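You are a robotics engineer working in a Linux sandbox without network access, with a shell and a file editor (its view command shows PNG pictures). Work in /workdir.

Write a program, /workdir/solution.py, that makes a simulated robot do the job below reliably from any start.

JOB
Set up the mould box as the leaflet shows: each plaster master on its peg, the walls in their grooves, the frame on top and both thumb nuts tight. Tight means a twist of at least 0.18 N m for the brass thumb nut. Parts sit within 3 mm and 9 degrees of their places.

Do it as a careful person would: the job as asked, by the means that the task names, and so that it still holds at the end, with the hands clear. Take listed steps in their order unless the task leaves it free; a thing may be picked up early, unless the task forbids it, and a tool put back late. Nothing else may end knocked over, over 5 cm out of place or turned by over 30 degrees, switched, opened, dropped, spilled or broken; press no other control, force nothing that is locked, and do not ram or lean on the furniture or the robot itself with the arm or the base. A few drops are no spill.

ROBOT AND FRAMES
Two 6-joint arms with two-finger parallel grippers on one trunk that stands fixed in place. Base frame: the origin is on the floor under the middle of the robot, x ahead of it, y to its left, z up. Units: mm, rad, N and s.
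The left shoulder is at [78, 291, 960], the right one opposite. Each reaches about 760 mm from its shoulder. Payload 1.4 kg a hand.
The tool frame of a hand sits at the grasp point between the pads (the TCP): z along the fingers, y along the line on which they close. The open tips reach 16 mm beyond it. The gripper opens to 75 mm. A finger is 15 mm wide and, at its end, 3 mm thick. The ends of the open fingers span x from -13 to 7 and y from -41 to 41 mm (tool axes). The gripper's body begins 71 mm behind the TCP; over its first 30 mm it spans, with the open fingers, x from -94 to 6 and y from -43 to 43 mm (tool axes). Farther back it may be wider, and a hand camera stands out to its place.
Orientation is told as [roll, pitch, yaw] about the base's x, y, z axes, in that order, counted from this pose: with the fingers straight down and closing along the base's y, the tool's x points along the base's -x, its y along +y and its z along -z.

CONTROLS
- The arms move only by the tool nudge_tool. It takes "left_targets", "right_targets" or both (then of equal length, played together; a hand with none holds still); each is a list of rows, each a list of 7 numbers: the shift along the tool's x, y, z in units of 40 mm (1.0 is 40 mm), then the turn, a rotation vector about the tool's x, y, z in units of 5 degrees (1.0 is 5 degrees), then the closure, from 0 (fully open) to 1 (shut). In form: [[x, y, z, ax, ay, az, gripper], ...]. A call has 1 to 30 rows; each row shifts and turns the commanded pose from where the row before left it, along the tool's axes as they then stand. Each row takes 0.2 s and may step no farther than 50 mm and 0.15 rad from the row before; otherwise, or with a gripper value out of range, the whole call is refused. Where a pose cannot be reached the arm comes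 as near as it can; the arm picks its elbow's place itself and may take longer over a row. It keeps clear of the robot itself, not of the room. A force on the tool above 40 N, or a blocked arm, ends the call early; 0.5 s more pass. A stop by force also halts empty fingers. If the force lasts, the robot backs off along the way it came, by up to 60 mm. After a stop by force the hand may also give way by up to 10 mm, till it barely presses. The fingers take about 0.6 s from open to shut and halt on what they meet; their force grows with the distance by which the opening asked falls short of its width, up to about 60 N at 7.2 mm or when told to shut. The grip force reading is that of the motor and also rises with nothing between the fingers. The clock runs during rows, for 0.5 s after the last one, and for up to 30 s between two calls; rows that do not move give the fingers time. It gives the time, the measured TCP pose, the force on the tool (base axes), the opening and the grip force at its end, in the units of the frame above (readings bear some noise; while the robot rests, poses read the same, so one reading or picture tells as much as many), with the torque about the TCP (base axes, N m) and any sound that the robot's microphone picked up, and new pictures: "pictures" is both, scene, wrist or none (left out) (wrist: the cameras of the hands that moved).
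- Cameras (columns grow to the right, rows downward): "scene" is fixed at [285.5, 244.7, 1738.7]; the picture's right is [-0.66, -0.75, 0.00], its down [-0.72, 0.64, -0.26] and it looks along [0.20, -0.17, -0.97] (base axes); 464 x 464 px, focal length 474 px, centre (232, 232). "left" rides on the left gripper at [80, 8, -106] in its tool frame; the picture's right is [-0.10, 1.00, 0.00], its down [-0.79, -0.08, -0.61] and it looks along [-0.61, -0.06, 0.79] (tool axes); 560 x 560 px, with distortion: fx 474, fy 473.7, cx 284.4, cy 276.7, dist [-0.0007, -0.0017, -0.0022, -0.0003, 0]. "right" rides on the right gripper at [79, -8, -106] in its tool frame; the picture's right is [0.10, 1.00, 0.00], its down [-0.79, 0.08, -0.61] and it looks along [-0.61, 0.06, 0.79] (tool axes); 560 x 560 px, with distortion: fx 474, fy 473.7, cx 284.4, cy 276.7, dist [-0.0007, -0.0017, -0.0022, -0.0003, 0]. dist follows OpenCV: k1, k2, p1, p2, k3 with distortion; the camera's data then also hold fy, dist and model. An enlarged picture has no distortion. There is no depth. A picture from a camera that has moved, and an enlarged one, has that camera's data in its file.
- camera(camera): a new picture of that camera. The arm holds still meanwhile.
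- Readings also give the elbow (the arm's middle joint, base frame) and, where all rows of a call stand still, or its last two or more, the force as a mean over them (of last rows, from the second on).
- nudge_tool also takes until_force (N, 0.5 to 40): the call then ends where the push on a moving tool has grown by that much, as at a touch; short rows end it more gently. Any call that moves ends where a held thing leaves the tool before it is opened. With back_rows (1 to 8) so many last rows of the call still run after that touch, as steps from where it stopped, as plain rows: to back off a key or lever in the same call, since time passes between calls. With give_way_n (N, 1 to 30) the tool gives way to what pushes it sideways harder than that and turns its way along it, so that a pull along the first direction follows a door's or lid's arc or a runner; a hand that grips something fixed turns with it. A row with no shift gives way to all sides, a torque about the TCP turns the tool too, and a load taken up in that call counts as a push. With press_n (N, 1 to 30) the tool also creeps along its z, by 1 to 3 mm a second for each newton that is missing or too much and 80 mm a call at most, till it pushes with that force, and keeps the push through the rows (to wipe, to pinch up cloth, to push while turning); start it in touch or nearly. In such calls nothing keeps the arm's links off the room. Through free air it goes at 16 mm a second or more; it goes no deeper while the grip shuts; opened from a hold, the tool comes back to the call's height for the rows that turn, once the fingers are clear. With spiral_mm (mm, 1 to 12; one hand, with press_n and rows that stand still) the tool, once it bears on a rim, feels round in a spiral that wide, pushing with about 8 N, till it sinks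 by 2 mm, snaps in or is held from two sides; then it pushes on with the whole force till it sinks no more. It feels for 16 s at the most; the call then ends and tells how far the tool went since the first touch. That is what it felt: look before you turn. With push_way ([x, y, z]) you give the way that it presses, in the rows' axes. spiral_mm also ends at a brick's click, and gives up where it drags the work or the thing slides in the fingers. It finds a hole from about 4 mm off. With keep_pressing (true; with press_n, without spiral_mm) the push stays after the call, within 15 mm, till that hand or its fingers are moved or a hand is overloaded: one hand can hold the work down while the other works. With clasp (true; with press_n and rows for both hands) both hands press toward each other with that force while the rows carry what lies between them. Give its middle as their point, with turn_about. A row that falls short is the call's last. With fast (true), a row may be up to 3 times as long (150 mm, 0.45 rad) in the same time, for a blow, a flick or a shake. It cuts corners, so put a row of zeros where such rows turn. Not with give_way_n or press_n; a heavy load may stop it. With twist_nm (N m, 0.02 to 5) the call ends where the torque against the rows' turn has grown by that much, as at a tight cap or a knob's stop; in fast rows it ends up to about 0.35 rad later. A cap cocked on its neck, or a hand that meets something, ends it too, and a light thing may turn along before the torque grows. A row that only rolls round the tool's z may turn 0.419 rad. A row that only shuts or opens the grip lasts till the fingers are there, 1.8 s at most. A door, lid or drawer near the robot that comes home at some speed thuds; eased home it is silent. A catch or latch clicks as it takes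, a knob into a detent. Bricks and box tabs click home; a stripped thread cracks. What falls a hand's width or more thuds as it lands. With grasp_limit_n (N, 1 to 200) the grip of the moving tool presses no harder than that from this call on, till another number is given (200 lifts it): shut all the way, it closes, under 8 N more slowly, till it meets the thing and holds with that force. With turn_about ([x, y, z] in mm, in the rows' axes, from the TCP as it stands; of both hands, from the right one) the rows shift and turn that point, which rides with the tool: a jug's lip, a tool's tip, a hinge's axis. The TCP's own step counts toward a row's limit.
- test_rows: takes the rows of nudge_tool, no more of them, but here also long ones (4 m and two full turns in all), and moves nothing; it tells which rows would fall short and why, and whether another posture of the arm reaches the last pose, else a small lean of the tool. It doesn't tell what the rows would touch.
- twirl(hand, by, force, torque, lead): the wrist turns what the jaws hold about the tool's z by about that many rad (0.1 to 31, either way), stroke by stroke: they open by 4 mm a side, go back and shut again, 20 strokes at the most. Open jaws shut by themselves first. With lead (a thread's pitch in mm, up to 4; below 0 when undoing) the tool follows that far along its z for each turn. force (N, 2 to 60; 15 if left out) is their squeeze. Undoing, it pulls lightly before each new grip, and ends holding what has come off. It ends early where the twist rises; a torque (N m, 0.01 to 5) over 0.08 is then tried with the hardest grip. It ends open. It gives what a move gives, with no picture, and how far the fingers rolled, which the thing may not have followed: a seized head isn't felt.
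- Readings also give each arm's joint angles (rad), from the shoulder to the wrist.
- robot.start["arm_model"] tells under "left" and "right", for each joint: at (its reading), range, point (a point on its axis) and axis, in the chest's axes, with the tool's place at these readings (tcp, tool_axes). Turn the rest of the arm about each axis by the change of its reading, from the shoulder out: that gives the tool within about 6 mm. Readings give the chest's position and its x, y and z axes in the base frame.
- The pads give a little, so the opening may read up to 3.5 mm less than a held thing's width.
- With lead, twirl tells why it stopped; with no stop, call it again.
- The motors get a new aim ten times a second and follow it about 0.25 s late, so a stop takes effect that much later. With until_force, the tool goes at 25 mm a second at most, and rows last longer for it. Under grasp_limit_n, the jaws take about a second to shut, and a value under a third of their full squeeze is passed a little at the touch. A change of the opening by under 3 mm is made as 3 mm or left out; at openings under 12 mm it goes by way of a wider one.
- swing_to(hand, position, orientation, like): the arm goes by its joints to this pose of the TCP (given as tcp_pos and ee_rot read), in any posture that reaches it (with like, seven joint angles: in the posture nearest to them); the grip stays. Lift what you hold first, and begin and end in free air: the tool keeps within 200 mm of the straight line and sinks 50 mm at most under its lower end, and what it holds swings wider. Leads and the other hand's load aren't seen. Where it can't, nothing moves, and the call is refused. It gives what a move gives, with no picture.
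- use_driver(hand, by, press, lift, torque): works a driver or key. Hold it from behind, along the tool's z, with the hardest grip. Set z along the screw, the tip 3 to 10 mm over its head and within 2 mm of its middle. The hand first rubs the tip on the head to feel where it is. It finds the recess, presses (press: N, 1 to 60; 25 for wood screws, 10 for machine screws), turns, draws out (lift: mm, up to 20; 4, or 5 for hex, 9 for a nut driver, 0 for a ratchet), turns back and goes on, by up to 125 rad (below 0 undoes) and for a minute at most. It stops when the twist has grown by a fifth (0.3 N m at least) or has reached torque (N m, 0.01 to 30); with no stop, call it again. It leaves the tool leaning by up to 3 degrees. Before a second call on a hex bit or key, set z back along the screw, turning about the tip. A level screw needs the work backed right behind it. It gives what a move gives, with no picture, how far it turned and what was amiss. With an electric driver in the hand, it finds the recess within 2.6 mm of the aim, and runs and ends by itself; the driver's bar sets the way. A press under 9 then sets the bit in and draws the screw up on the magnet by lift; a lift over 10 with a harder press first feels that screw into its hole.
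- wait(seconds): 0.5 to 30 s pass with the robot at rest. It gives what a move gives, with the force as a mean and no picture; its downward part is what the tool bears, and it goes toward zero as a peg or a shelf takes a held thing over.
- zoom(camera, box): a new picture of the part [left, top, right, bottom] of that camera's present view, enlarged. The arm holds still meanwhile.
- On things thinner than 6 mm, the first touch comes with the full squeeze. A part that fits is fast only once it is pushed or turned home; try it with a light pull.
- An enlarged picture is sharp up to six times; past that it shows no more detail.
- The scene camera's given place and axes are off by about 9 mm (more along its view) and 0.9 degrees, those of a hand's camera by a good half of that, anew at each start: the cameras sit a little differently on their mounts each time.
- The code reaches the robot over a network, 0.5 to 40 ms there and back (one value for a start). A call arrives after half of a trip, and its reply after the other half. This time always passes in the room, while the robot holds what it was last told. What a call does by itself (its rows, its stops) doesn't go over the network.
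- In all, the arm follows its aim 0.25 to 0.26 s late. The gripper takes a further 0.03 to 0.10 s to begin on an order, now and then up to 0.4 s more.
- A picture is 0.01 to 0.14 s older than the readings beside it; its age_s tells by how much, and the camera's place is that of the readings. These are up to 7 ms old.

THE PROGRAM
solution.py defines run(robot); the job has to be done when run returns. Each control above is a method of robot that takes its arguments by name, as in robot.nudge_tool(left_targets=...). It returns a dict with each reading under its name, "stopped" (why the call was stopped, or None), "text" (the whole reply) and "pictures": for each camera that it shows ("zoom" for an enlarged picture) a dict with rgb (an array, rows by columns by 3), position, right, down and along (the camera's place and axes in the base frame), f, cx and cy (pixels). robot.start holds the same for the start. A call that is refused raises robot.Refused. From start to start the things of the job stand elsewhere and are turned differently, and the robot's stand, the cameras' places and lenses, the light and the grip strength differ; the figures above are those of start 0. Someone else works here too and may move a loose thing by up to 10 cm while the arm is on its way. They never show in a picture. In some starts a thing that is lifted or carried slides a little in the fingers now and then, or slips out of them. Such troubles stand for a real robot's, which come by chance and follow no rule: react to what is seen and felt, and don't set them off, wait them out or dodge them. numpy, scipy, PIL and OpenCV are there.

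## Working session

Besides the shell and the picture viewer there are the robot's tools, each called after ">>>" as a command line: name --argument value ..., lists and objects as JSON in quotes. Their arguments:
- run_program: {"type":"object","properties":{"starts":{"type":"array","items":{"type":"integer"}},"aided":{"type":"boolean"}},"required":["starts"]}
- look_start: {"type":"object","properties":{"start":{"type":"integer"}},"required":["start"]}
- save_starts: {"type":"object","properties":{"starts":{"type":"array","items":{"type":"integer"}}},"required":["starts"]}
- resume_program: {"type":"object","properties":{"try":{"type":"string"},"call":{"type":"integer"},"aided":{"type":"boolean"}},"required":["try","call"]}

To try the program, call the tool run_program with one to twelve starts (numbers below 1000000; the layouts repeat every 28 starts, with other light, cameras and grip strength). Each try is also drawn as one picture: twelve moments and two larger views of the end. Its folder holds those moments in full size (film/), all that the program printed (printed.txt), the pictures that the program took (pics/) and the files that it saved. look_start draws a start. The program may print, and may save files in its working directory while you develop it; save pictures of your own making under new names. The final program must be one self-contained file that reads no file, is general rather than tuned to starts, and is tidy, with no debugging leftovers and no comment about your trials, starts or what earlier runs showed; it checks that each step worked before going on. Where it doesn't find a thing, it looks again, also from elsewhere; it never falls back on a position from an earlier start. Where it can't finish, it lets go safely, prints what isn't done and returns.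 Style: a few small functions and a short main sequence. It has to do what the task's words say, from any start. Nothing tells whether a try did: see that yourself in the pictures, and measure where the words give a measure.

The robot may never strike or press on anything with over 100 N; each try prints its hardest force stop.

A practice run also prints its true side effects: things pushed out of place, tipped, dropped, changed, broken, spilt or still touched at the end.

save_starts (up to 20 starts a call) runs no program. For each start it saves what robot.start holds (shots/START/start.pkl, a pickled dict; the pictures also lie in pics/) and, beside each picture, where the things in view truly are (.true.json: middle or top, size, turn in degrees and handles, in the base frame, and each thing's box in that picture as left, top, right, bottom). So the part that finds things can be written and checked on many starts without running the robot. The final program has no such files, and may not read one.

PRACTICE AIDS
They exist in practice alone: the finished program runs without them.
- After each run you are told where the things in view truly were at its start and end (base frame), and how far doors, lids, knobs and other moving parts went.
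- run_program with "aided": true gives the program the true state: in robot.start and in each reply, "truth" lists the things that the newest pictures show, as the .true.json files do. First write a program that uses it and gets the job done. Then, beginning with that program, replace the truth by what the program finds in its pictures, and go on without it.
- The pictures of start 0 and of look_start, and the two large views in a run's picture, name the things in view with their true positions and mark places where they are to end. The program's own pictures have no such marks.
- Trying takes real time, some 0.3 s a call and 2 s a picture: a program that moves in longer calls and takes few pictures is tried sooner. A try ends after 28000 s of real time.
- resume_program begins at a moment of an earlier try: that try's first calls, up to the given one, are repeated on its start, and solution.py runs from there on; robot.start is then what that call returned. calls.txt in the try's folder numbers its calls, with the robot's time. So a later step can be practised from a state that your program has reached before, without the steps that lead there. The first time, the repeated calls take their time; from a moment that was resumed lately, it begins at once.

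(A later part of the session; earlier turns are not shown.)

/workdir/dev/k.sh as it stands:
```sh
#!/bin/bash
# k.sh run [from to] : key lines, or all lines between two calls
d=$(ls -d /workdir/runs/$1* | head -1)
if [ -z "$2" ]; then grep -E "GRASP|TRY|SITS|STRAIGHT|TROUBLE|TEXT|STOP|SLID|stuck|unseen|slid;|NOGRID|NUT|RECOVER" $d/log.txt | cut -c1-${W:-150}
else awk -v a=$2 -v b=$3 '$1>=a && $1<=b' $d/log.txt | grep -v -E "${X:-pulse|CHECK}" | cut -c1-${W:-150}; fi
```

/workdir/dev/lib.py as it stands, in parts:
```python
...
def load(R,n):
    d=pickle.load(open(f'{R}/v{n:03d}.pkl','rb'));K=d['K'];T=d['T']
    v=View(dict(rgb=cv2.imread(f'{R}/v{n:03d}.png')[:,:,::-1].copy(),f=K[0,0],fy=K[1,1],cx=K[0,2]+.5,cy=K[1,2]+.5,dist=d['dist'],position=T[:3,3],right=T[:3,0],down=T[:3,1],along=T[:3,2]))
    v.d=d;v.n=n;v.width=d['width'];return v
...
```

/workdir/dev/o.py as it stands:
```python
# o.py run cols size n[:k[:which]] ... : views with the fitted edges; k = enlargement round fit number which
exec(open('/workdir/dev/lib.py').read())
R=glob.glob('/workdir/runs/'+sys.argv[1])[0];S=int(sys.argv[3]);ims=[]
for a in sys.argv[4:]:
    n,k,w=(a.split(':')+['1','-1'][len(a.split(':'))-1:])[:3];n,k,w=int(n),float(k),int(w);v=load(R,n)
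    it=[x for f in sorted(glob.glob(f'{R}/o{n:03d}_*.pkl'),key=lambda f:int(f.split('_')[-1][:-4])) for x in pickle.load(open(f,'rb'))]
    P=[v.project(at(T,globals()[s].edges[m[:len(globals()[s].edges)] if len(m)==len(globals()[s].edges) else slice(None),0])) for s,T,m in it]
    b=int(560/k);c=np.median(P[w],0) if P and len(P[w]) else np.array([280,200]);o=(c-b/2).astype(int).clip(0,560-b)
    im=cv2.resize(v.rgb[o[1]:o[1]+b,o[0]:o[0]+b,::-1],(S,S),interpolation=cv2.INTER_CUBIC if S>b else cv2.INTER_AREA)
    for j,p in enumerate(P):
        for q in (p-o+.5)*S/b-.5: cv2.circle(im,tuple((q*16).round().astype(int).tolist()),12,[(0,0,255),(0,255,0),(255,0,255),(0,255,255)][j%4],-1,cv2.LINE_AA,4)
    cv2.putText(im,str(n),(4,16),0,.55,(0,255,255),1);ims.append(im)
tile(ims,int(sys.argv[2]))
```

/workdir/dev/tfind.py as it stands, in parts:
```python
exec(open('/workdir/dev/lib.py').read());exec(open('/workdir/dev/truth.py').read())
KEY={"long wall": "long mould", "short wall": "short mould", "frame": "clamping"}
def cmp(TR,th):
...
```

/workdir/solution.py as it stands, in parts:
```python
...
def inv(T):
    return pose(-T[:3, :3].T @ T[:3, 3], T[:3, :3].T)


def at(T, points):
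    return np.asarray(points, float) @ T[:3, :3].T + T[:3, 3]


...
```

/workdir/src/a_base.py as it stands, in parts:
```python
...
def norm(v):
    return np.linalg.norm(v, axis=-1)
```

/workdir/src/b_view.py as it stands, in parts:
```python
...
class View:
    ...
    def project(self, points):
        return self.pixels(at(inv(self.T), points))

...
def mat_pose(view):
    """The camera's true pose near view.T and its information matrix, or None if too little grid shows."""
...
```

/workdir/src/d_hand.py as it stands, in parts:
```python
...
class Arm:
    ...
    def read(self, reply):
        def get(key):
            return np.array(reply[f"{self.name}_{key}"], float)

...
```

View /workdir/v/a.png

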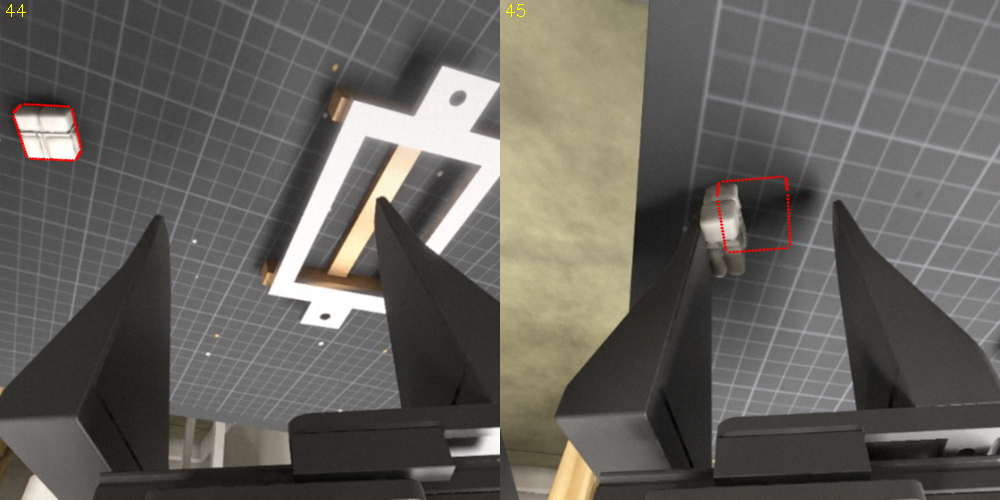

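```bash
cd /workdir; cat > /tmp/h.py <<'EOF'
exec(open('/workdir/dev/lib.py').read())
v=load('runs/022_start1',45);t=[t for t in v.d['truth'] if 'floor' in t['name']][0];print(t,v.project(np.array(t['centre'])+[-12.3,15.3,0]));mat_pose(v);print(v.grid)
EOF
python3 /tmp/h.py; W=150 X="CHECK" dev/k.sh 022_start1 137 141;  W=150 X="pulse|CHECK" dev/k.sh 022_start2 102 121; python3 dev/o.py 022_start2 3 420 $(awk '$1>=102&&$1<=121&&$2=="VIEW"{print $3}' runs/022_start2/log.txt)
```

```text
{'name': 'floor square master', 'centre': [231.0, -159.0, 753.0], 'size': [25.0, 25.0, 12.0], 'yaw': -69.0, 'tilt': 90, 'foot_top_z': [740.0, 765.0]} [254.46 258.65]
(456, 0.86)
137  go (2.3,0.8,-3.6) (1,-29,44,-19,-8,5)
138  pulse (2.3,0.8,-3.6) (-2,6,0,-5,5,-3) (0,-3,-11,5,-2,2)
139  pulse (0.2,2.2,-4.7) (0,9,0,0,4,-3) (0,72,-81,53,0,0)
140  pulse (3.9,-9,14.5) (0,-24,-14,-4,2,0) (1,-47,48,-47,0,0)
141  VIEW 45  (0.6,9.9,-11.9)
141  sight floor square (-1.1,-1,0) (0,0,-0.1) s 0.2 T[9.2,4.4,-7.0 y-3 t90]
102  go (-2.1,-0.4,0.1) (0,7,-9,2,0,0)
102 GRASP plate left cost 11.01 at (545.2,106.7) lean 0.0 to (400,120)
103 left carry (485,141,820) h 824.75 room 18.27 miss (-1.7,-3.6,-6.3)
104  VIEW 32  (-0.7,0.8,-0.9)
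104  sight plate (-9.2,-0.8,0) (0,0,4) s 0.51 T[-10.7,39.6,0.0 y0 t0]
104 TROUBLE the plate has moved
106  go (0.3,-0.8,3.7) (0,14,-11,7,2,0)
108  go (0,0,0) (0,0,0,0,0,0)
108 GRASP plate left cost 11.06 at (536,105.9) lean 0.0 to (400,120)
109 left carry (473,136,820) h 820.5 room 22.48 miss (-1.5,0.4,1.2)
110  VIEW 33  (-0.3,-1.2,-0.6)
110  sight plate (0.1,0,0) (0,0,0) s 0.54 T[-10.6,39.6,0.0 y0 t0]
111  go (0.9,-1.2,2.8) (-1,7,-2,2,0,0)
113  VIEW 34  (-0.1,-0.4,0)
113  sight plate (-0.1,-0.1,0) (0,0,0) s 0.45 T[-10.7,39.5,0.0 y0 t0]
117  go (-2.3,1.4,-4.3) (0,-6,-5,1,-1,0)
121  grip 0 -> 0.0 40.5
121   grasp miss (1.9,-1.9,5.2) (0.3,0.4,0)
121 TROUBLE the fingers missed the plate
```

View /workdir/v/a.png

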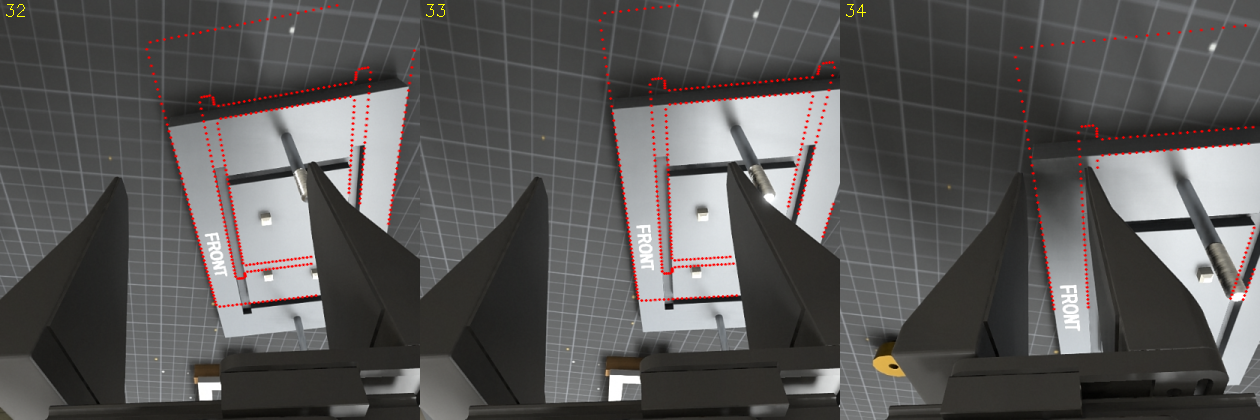

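```bash
cd /workdir; for s in 7 9 13; do echo == $s; W=120 dev/k.sh 022_start$s | grep -v -E "SITS.*True|NOGRID" | sed -n "$([ $s = 13 ] && echo 1 || echo '/GRASP .* wall left.*\(6..\.\|5[0-9][0-9]\.\)/'),\$p" | tail -28; done
```

```text
== 7
192 GRASP short wall left cost 0.37 at (527.7,376.2) lean 0.0 to (439.4,373.9)
204   slid; miss (-11.6,-0.3,-6) (-0.1,2.8,0) F (2.4,-0.9,-0.4,0,-0.1,0)
209 GRASP long wall left cost 2.37 at (474.3,375.1) lean 0.0 to (440.8,118.1)
231   TRY 0 long wall (0.2,0,1.1) (0.1,-0.1,-0.1) depth 4.76 F (-2.9,2.3,-0.8)
236 GRASP long wall left cost 3.87 at (516.6,376.1) lean 0.0 to (378.9,70.5)
258   TRY 0 long wall (0,-0.1,0.4) (0,0.1,0) depth 5.49 F (-1.9,1.7,-1.6)
263 TROUBLE the long wall is not in its seat
306 GRASP short wall left cost 4.94 at (426.1,372.5) lean 0.0 to (373.8,141.1)
329   TRY 0 short wall (-1.6,1.2,38.8) (0.1,-0.1,0.2) depth 5.12 F (-0.7,1.1,-0.6)
330   stuck at 3.07
335   SITS long wall False (-2.7,1.6,0.3) (0.6,0.6,-0.6) T[6.6,1.1,0.3 y-1 t13]
335 STRAIGHTEN long wall 0.34
350 GRASP short wall left cost 0.43 at (389,372.3) lean 0.0 to (588,377.1)
363   slid; miss (8.5,-0.5,-1.8) (0.3,-1.4,-0.2) F (-1.9,0.2,-0.2,-0.1,0.1,0)
368 GRASP short wall left cost 5.34 at (510.9,378.2) lean 0.0 to (445.6,47.5)
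392   TRY 0 short wall (-0.4,-0.7,38.3) (0.1,0.2,0) depth 5.58 F (1.4,-1.9,-0.7)
397   SITS long wall False (-2.7,1.6,0.3) (0.6,0.6,-0.6) T[4.6,-0.2,0.3 y-1 t13]
397   SITS short wall False (0.1,0,0.1) (0,0,-0.2) T[0.9,0.1,0.1 y-0 t0]
397 GRASP frame right cost 2.61 at (562.6,-154.5) lean 0.0 to (409.7,94.7)
411 TEXT nudge_tool ['stopped in row 6 (right hand): the held thing left the tool; the commanded pose is now the measure
411 STOP
413 TROUBLE the frame slipped out of the fingers
== 9
237 GRASP long wall left cost 3.68 at (520.2,260.2) lean 0.0 to (322.4,33.6)
261   TRY 0 long wall (-0.3,0.3,0.7) (0.1,0.2,0.2) depth 5.12 F (-1.3,0.8,3.8)
266   SITS long wall False (0.2,-0.1,1.4) (0.4,0.5,-0.4) T[0.4,-0.1,1.3 y-2 t0]
266 GRASP short wall left cost 21.26 at (438,277.9) lean 0.0 to (296,372)
284 GRASP short wall left cost 20.45 at (287.5,367.8) lean 0.0 to (296,372)
302 GRASP short wall left cost 20.41 at (293,371.4) lean 0.0 to (296,372)
321 TROUBLE the short wall is out of reach
325 GRASP short wall left cost 21.6 at (398.1,285.5) lean 0.0 to (296,260)
344 GRASP short wall left cost 21.12 at (285.7,261.3) lean 0.0 to (296,260)
361 GRASP short wall left cost 21.1 at (289.1,262.8) lean 0.0 to (296,260)
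378 TROUBLE the short wall is out of reach
382 GRASP short wall left cost 20.54 at (291.9,372.4) lean 0.0 to (296,388)
402 GRASP short wall left cost 20.48 at (292.3,388.1) lean 0.0 to (296,388)
421 GRASP short wall left cost 20.48 at (292.6,388.1) lean 0.0 to (296,388)
439 TROUBLE the short wall is out of reach
== 13
146   TRY 3 double step (-4.5,-2.8,12.7) (-1.5,6.9,9.1) depth -8.42 F (-4.6,0.6,7)
149 TEXT nudge_tool ['left hand out of reach, approached as far as the arm can: row 1 (row 1: joint 6 at its end (1 is a
149 STOP
151 TEXT nudge_tool ['left hand out of reach, approached as far as the arm can: row 1 (row 1: joint 6 at its end (1 is a
151 STOP
153 TEXT nudge_tool ['left hand out of reach, approached as far as the arm can: row 1 (row 1: joint 6 at its end (1 is a
153 STOP
155 TEXT nudge_tool ['left hand out of reach, approached as far as the arm can: row 1 (row 1: joint 6 at its end (1 is a
155 STOP
157 TEXT nudge_tool ['left hand out of reach, approached as far as the arm can: row 1 (row 1: joint 6 at its end (1 is a
157 STOP
161   TRY 4 double step (-4.9,-2,12.8) (-1.5,7.2,9.5) depth -8.58 F (-5.6,2.2,8)
164 TEXT nudge_tool ['left hand out of reach, approached as far as the arm can: row 1 (row 1: joint 6 at its end (1 is a
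164 STOP
166 TEXT nudge_tool ['left hand out of reach, approached as far as the arm can: row 1 (row 1: joint 6 at its end (1 is a
166 STOP
168 TEXT nudge_tool ['left hand out of reach, approached as far as the arm can: row 1 (row 1: joint 6 at its end (1 is a
168 STOP
170 TEXT nudge_tool ['left hand out of reach, approached as far as the arm can: row 1 (row 1: joint 6 at its end (1 is a
170 STOP
172 TEXT nudge_tool ['left hand out of reach, approached as far as the arm can: row 1 (row 1: joint 6 at its end (1 is a
172 STOP
176   TRY 5 double step (-5.3,-2.1,12.8) (-1.9,7.3,9.8) depth -8.67 F (1.2,0.8,6.2)
177 TROUBLE the double step would not go in
181 GRASP short wall left cost 0.15 at (459.5,383.3) lean 0.0 to (437,380.4)
190   slid; miss (-12.6,-1.2,-3.4) (-0.2,2.7,0.4) F (4.2,1.5,-0.4,0,0,0)
195 TROUBLE a part is out of reach
238 TROUBLE a part is out of reach
```

```bash
cd /workdir; W=150 X="pulse|CHECK" dev/k.sh 022_start7 397 413 | cut -c1-200; grep "^411 TEXT" runs/022_start7/log.txt | cut -c1-400; echo;  W=140 X="pulse|CHECK|TEXT|STOP" dev/k.sh 022_start13 $(grep "GRASP double" runs/022_start13/log.txt | tail -1 | cut -d' ' -f1) 125; grep TEXT runs/022_start13/log.txt | head -1 | cut -c1-300
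```

```text
397  VIEW 109  (-0.2,0.1,0.1)
397  sight plate (0.1,0.4,0) (0,0,0) s 0.67 T[1.0,0.4,0.0 y-0 t0]
397 SEATED short wall
397  sight short wall (0,0,0.3) (0.1,-0.1,-0.1) s 0.99 T[1.0,0.6,0.3 y-0 t0]
397   SITS short wall True (-0.1,0,0.3) (0,-0.1,-0.1) T[1.0,0.6,0.3 y-0 t0]
397  sight long wall (0,0,0.1) (1.2,-1.9,0) s 0.11 T[3.1,-1.2,0.4 y-0 t13]
397   SITS long wall False (-2.7,1.6,0.3) (0.6,0.6,-0.6) T[4.6,-0.2,0.3 y-1 t13]
397  sight long wall (-0.2,0.2,-0.2) (0,-0.1,0) s 0.97 T[0.6,0.4,-0.4 y-0 t0]
397   SITS long wall True (-0.2,0,-0.4) (0.1,-0.2,0) T[0.6,0.4,-0.4 y-0 t0]
397  sight short wall (0,0,0) (5.7,4.4,0) s 0.11 T[2.6,-2.1,-0.1 y-0 t0]
397   SITS short wall False (0.1,0,0.1) (0,0,-0.2) T[0.9,0.1,0.1 y-0 t0]
397  sight short wall (0,0,0.2) (0,0,0) s 0.99 T[1.0,0.7,0.5 y-0 t0]
397   SITS short wall True (0,0,0.5) (0,-0.1,-0.1) T[1.0,0.7,0.5 y-0 t0]
397 GRASP frame right cost 2.61 at (562.6,-154.5) lean 0.0 to (409.7,94.7)
398 left carry (240,380,960) h 836.05 room 14.91 miss (4,-0.6,-4.3)
399 right carry (523,-154,820) h 820.0 room 25.0 miss (-3.2,2.2,-3.5)
400  VIEW 110  (-0.7,-3.7,-2)
400  sight frame (-0.1,-0.2,0) (0,0,0) s 0.99 T[0.7,0.0,0.0 y0 t0]
401  go (-2.3,1.8,-3.6) (-3,-6,-3,1,1,-2)
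405  VIEW 111  (-0.5,1,0)
405  sight frame (0.1,-0.1,0) (0,0,0) s 0.94 T[0.8,-0.1,0.0 y0 t0]
406  go (-0.9,0.2,-1.5) (-1,-4,2,-3,-1,-1)
408  grip 0 -> 12.6 37.8
408   grasp miss (0.9,1.2,-1) (0.1,-0.1,0.1)
409  go (7.2,1.6,10.8) (-1,15,16,-3,-1,0)
410  VIEW 112  (-0.2,0.8,-0.8)
410  load frame (0.2,-1,-0.2) (0,0,-0.1) s 0.95 T[0.7,0.6,0.2 y0 t2]
411 TEXT nudge_tool ['stopped in row 6 (right hand): the held thing left the tool; the commanded pose is now the measured one']
411 STOP
412 right carry (378,71,852) h 831.15 room 16.68 miss (-101.4,136.4,11.2)
413  VIEW 113  (0.4,-0.9,-0.8)
413 TROUBLE the frame slipped out of the fingers
411 TEXT nudge_tool ['stopped in row 6 (right hand): the held thing left the tool; the commanded pose is now the measured one']

85  VIEW 29  (-0.9,0,-0.9)
85  sight plate (0,0,0) (0,0,0) s 0.94 T[-0.4,0.8,0.0 y0 t0]
85 SEATED wall block
85  sight wall block (-0.2,0.1,-0.2) (0.2,-0.5,-0.1) s 0.81 T[-0.4,0.7,0.3 y0 t0]
85   SITS wall block True (-0.2,-0.1,-0.2) (0.5,-0.1,-0.1) T[-0.4,0.7,0.3 y0 t0]
85 GRASP double step left cost 3.15 at (435.7,515.5) lean 0.0 to (361.4,101.3)
86 left carry (436,514,814) h 826.0 room 20.98 miss (2.4,-2.3,-0.8)
87  VIEW 30  (1.7,-2.3,-0.1)
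87  sight double step (-0.5,0,0) (0,0,0.5) s 0.78 T[-0.5,1.1,0.0 y1 t0]
88  go (0.7,-1.4,-0.7) (-3,-2,1,0,0,-1)
90  VIEW 31  (0.4,0,0.2)
90  sight double step (-0.1,0.4,0) (0,0,0.4) s 0.77 T[-0.5,1.5,0.0 y1 t0]
91  go (0.5,-0.9,-1.1) (-3,-7,9,-8,-3,-2)
95  grip 0 -> 24.7 24.9
95   grasp miss (-0.6,-0.6,-0.5) (-0.5,0.1,0.1)
96  go (-0.2,0.1,1.6) (0,4,-1,-1,-1,0)
97  VIEW 32  (0,-1.2,-0.3)
97  load double step (-0.1,0.6,0.2) (-0.2,0,0) s 0.7 T[-0.8,0.4,0.2 y-0 t0]
99 left carry (363,103,808) h 826.26 room 18.78 miss (4.5,-2.5,4.3)
100  VIEW 33  (3.7,5.9,1.2)
100  SLID (-2.9,-2.4,1.5) (5.9,-7.4,-0.2) s 0.58 0.79
100  load double step (-2.9,-2.4,1.5) (5.9,-7.4,-0.2) s 0.79 T[-3.4,-2.0,1.2 y-0 t1]
100  sight plate (-0.2,-0.1,0) (0,0,0) s 0.87 T[-0.6,0.7,0.0 y0 t0]
100  sight plate (0,0,0) (0,0,0) s 0.87 T[-0.6,0.7,0.0 y0 t0]
101  go (2.5,-4.1,0.9) (-2,-5,14,0,5,-3)
102  VIEW 34 NOGRID (0,0,0)
102  SLID (0.7,0.6,2.7) (7.3,-9.2,-0.1) s 0.3 0.75
102  load double step (0.7,0.6,2.7) (7.3,-9.2,-0.1) s 0.75 T[-5.0,-1.7,4.5 y0 t9]
102  sight plate (0.1,1.1,0) (0,0,0.3) s 0.83 T[-0.5,1.8,0.0 y1 t0]
107   before (-0.7,-0.4,9.2) (0.1,-0.3,-0.1)
108  go (0.3,-0.2,-7.9) (0,-24,5,11,0,0)
108   landed (-0.2,-0.1,8.4) (0.1,-0.4,0) -2.5
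110  VIEW 35 NOGRID (0,0,0)
110  load double step (0.1,0,-1.5) (-0.1,0.1,0) s 0.69 T[-5.3,-1.3,2.3 y-0 t21]
110  sight plate (-0.8,0.8,0) (0,0,0.1) s 0.69 T[-1.2,2.5,0.0 y1 t0]
110   TRY 0 double step (0.1,-0.5,6.3) (-0.2,-0.1,0) depth -0.4 F (-6,1.6,8.4)
111  go (-1.6,0.6,-4.6) (1,-14,2,0,3,0)
112  VIEW 36 NOGRID (0,0,0)
112  load double step (0,0,0.6) (0,0,0) s 0.69 T[-5.5,-1.6,4.1 y-0 t20]
112  sight plate (-0.9,-1.3,0) (0,0,-0.2) s 0.75 T[-2.1,1.2,0.0 y0 t0]
113   before (-0.1,0,8.1) (0,-0.1,0.1)
114  go (-0.4,0.2,-7.1) (0,-17,-2,15,-1,1)
114   landed (0.5,0.2,7.6) (0,-0.2,0.1) -1.62
116  VIEW 37 NOGRID (0,0,0)
116  load double step (0,0,-1) (-0.1,0.1,0) s 0.65 T[-5.7,-2.5,3.0 y-1 t21]
116  sight plate (0.4,-0.1,0) (0,0,-0.1) s 0.72 T[-1.7,1.2,0.0 y0 t0]
116   TRY 1 double step (0.1,-1.5,6) (-0.2,-0.1,0) depth -0.12 F (0.3,0.2,7.9)
117  go (-2,-0.3,-1.3) (-1,1,-9,7,4,0)
118  VIEW 38  (1.6,-0.5,0.3)
118  SLID (-4.4,-3.5,-2.3) (12.9,-16.3,0.1) s 0.32 0.81
118  load double step (-4.4,-3.5,-2.3) (12.9,-16.3,0.1) s 0.81 T[-11.5,-7.6,1.4 y-1 t21]
118  sight plate (1.1,-0.6,0) (0,0,-0.1) s 0.77 T[-0.6,0.5,0.0 y0 t0]
119 TEXT nudge_tool ['left hand out of reach, approached as far as the arm can: row 3 (row 3: joint 6 at its end (1 is at the shoulder); short by 5.0 mm and 0.087 rad)']
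```

```bash
cd /workdir; python3 dev/o.py 022_start13 4 320 32:2.5:0 33:2.5:0 34:2.5:0 35:2.5:0; cp v/a.png v/b.png; python3 dev/o.py 022_start7 4 320 109 111 112 113; python3 -c "
import cv2,numpy as np;cv2.imwrite('v/a.png',np.vstack([cv2.imread('v/b.png'),cv2.imread('v/a.png')]))"
```

```text
(no output)
```

View /workdir/v/a.png

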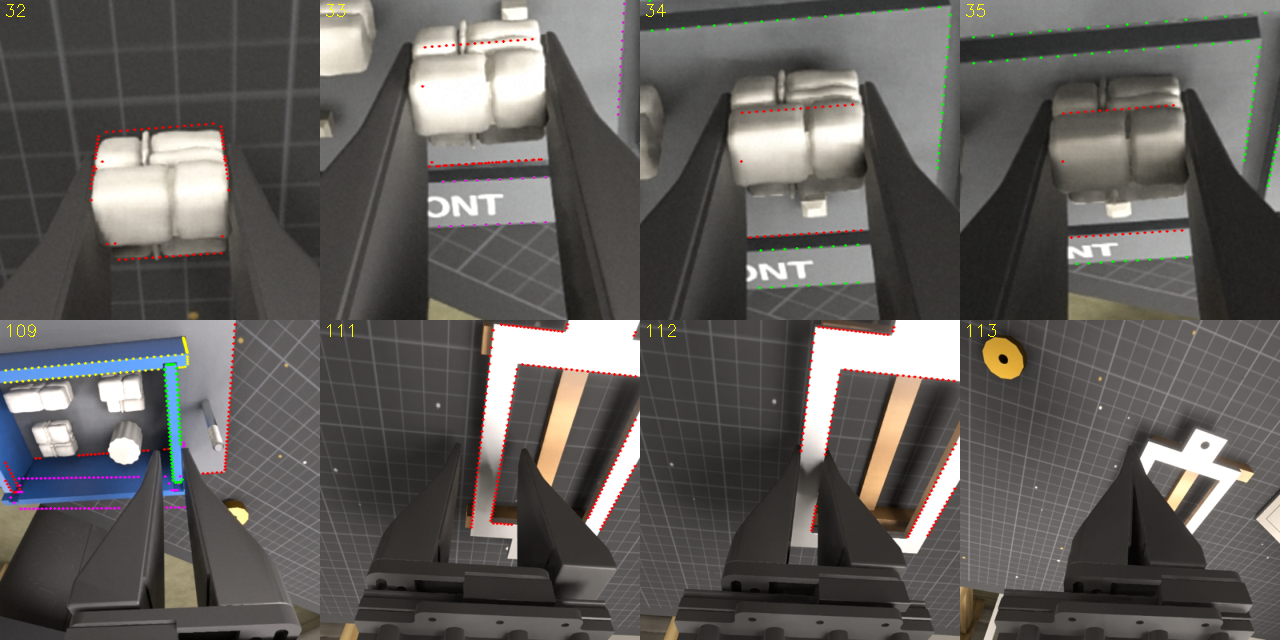

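```bash
cd /workdir; cat > dev/slid.py <<'EOF'
# true places of loads in the hand, per carry; prints those that changed
exec(open('/workdir/dev/lib.py').read())
import re
n=0
for R in sorted(sum((glob.glob('/workdir/runs/'+a) for a in sys.argv[1:]),[])):
    seq=[];cur=None
    for l in open(R+'/log.txt'):
        w=l.split()
        if len(w)<2: continue
        if w[1]=='GRASP': cur=[' '.join(w[2:w.index('cost')-1]),w[0],[]];seq.append(cur)
        if w[1]=='VIEW': vn=int(w[2])
        if w[1]=='load' and cur:
            d=pickle.load(open(f'{R}/v{vn:03d}.pkl','rb'));key={"long wall":"long mould","short wall":"short mould","frame":"clamping"}.get(cur[0],cur[0])
            c=[t for t in d['truth'] or [] if key in t['name']]
            if c:
                t=min(c,key=lambda t:norm(t['centre']-d['tool'][:3,3]));cur[2].append((vn,at(inv(d['tool']),np.array(t['centre'])+[-12.3,15.3,0]),t['tilt']-np.degrees(np.arccos(-d['tool'][2,2]))))
    for name,call,L in seq:
        n+=bool(L)
        if L and (max(norm(p-L[0][1]) for _,p,_ in L)>2.8 or max(abs(t) for *_,t in L)>4): print(R[-11:],call,name,' '.join('%d:(%.0f,%.0f,%.0f)t%.0f'%(v,*p,t) for v,p,t in L[:6]))
print(n,'carries')
EOF
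python3 dev/slid.py '021*' '022*' | cut -c1-190
```

```text
021_start21 57 wall block 25:(-2,-2,10)t-0 26:(-2,1,11)t1 27:(-3,1,10)t1 28:(-2,2,11)t0
021_start21 80 double step 32:(0,-2,9)t-24 33:(-1,-2,10)t-26
021_start21 97 double step 36:(-0,-2,9)t-0 37:(-2,1,8)t0 38:(-2,1,8)t-0 39:(-2,1,8)t-0
021_start21 192 long wall 64:(-6,3,14)t0 65:(-7,-1,13)t-0 66:(-7,-2,13)t-0 67:(-7,-2,14)t-0
021_start21 215 short wall 71:(2,-2,21)t-0 72:(-1,2,21)t0 73:(-1,1,22)t-0 74:(-1,1,22)t0
/021_start3 67 double step 29:(-1,-2,8)t-0 30:(-3,1,8)t-0 31:(-2,1,9)t-1 32:(-3,1,9)t0
/021_start3 123 floor square 43:(-2,1,13)t-0 44:(-0,-1,12)t0 45:(-0,-1,13)t-0 46:(-0,-1,12)t0 47:(0,-1,13)t0 48:(0,-1,13)t1
/021_start3 159 long wall 52:(-6,-2,14)t-1 53:(-7,1,14)t-0 54:(-8,1,14)t1 55:(-7,2,14)t0
022_start11 63 wall block 25:(1,-2,12)t-40 26:(2,-1,11)t-38
022_start11 104 double step 36:(-0,-0,9)t-34 37:(-1,-1,9)t-34
022_start11 216 floor square 73:(4,-1,15)t-41 74:(4,-1,14)t-39
022_start11 237 floor square 77:(1,1,14)t-0 78:(-2,-0,14)t-0 79:(-2,-0,14)t-0 80:(-2,0,14)t0 81:(-2,0,15)t0 82:(-2,-0,14)t-0
022_start11 296 long wall 93:(-4,1,13)t-1 94:(-6,0,20)t-1 95:(-7,-0,20)t-0
022_start13 60 wall block 25:(-2,0,11)t-0 26:(-0,-1,11)t1 27:(0,-2,11)t1 28:(-0,-1,10)t-0
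022_start13 85 double step 32:(-2,-1,8)t-0 33:(-4,1,7)t0 34:(-4,2,7)t-1 35:(-3,2,5)t-1 36:(-3,2,6)t-1 37:(-2,2,6)t-1
/022_start3 69 double step 29:(-1,-1,8)t-0 30:(-3,2,8)t0 31:(-2,1,8)t-1 32:(-3,1,9)t-0
/022_start3 116 floor square 43:(-1,1,13)t-0 44:(1,-1,12)t0 45:(2,-1,12)t-0 46:(1,-1,12)t-0
/022_start3 146 long wall 50:(-4,-2,15)t-0 51:(-6,1,15)t-0 52:(-5,1,15)t-0 53:(-6,1,15)t-0
/022_start7 165 floor square 50:(-1,-1,13)t1 51:(-1,-0,17)t0 52:(-1,-1,17)t1 53:(-0,-0,17)t1
/022_start9 75 wall block 29:(-0,0,14)t-39 30:(0,-0,14)t-39
82 carries
```

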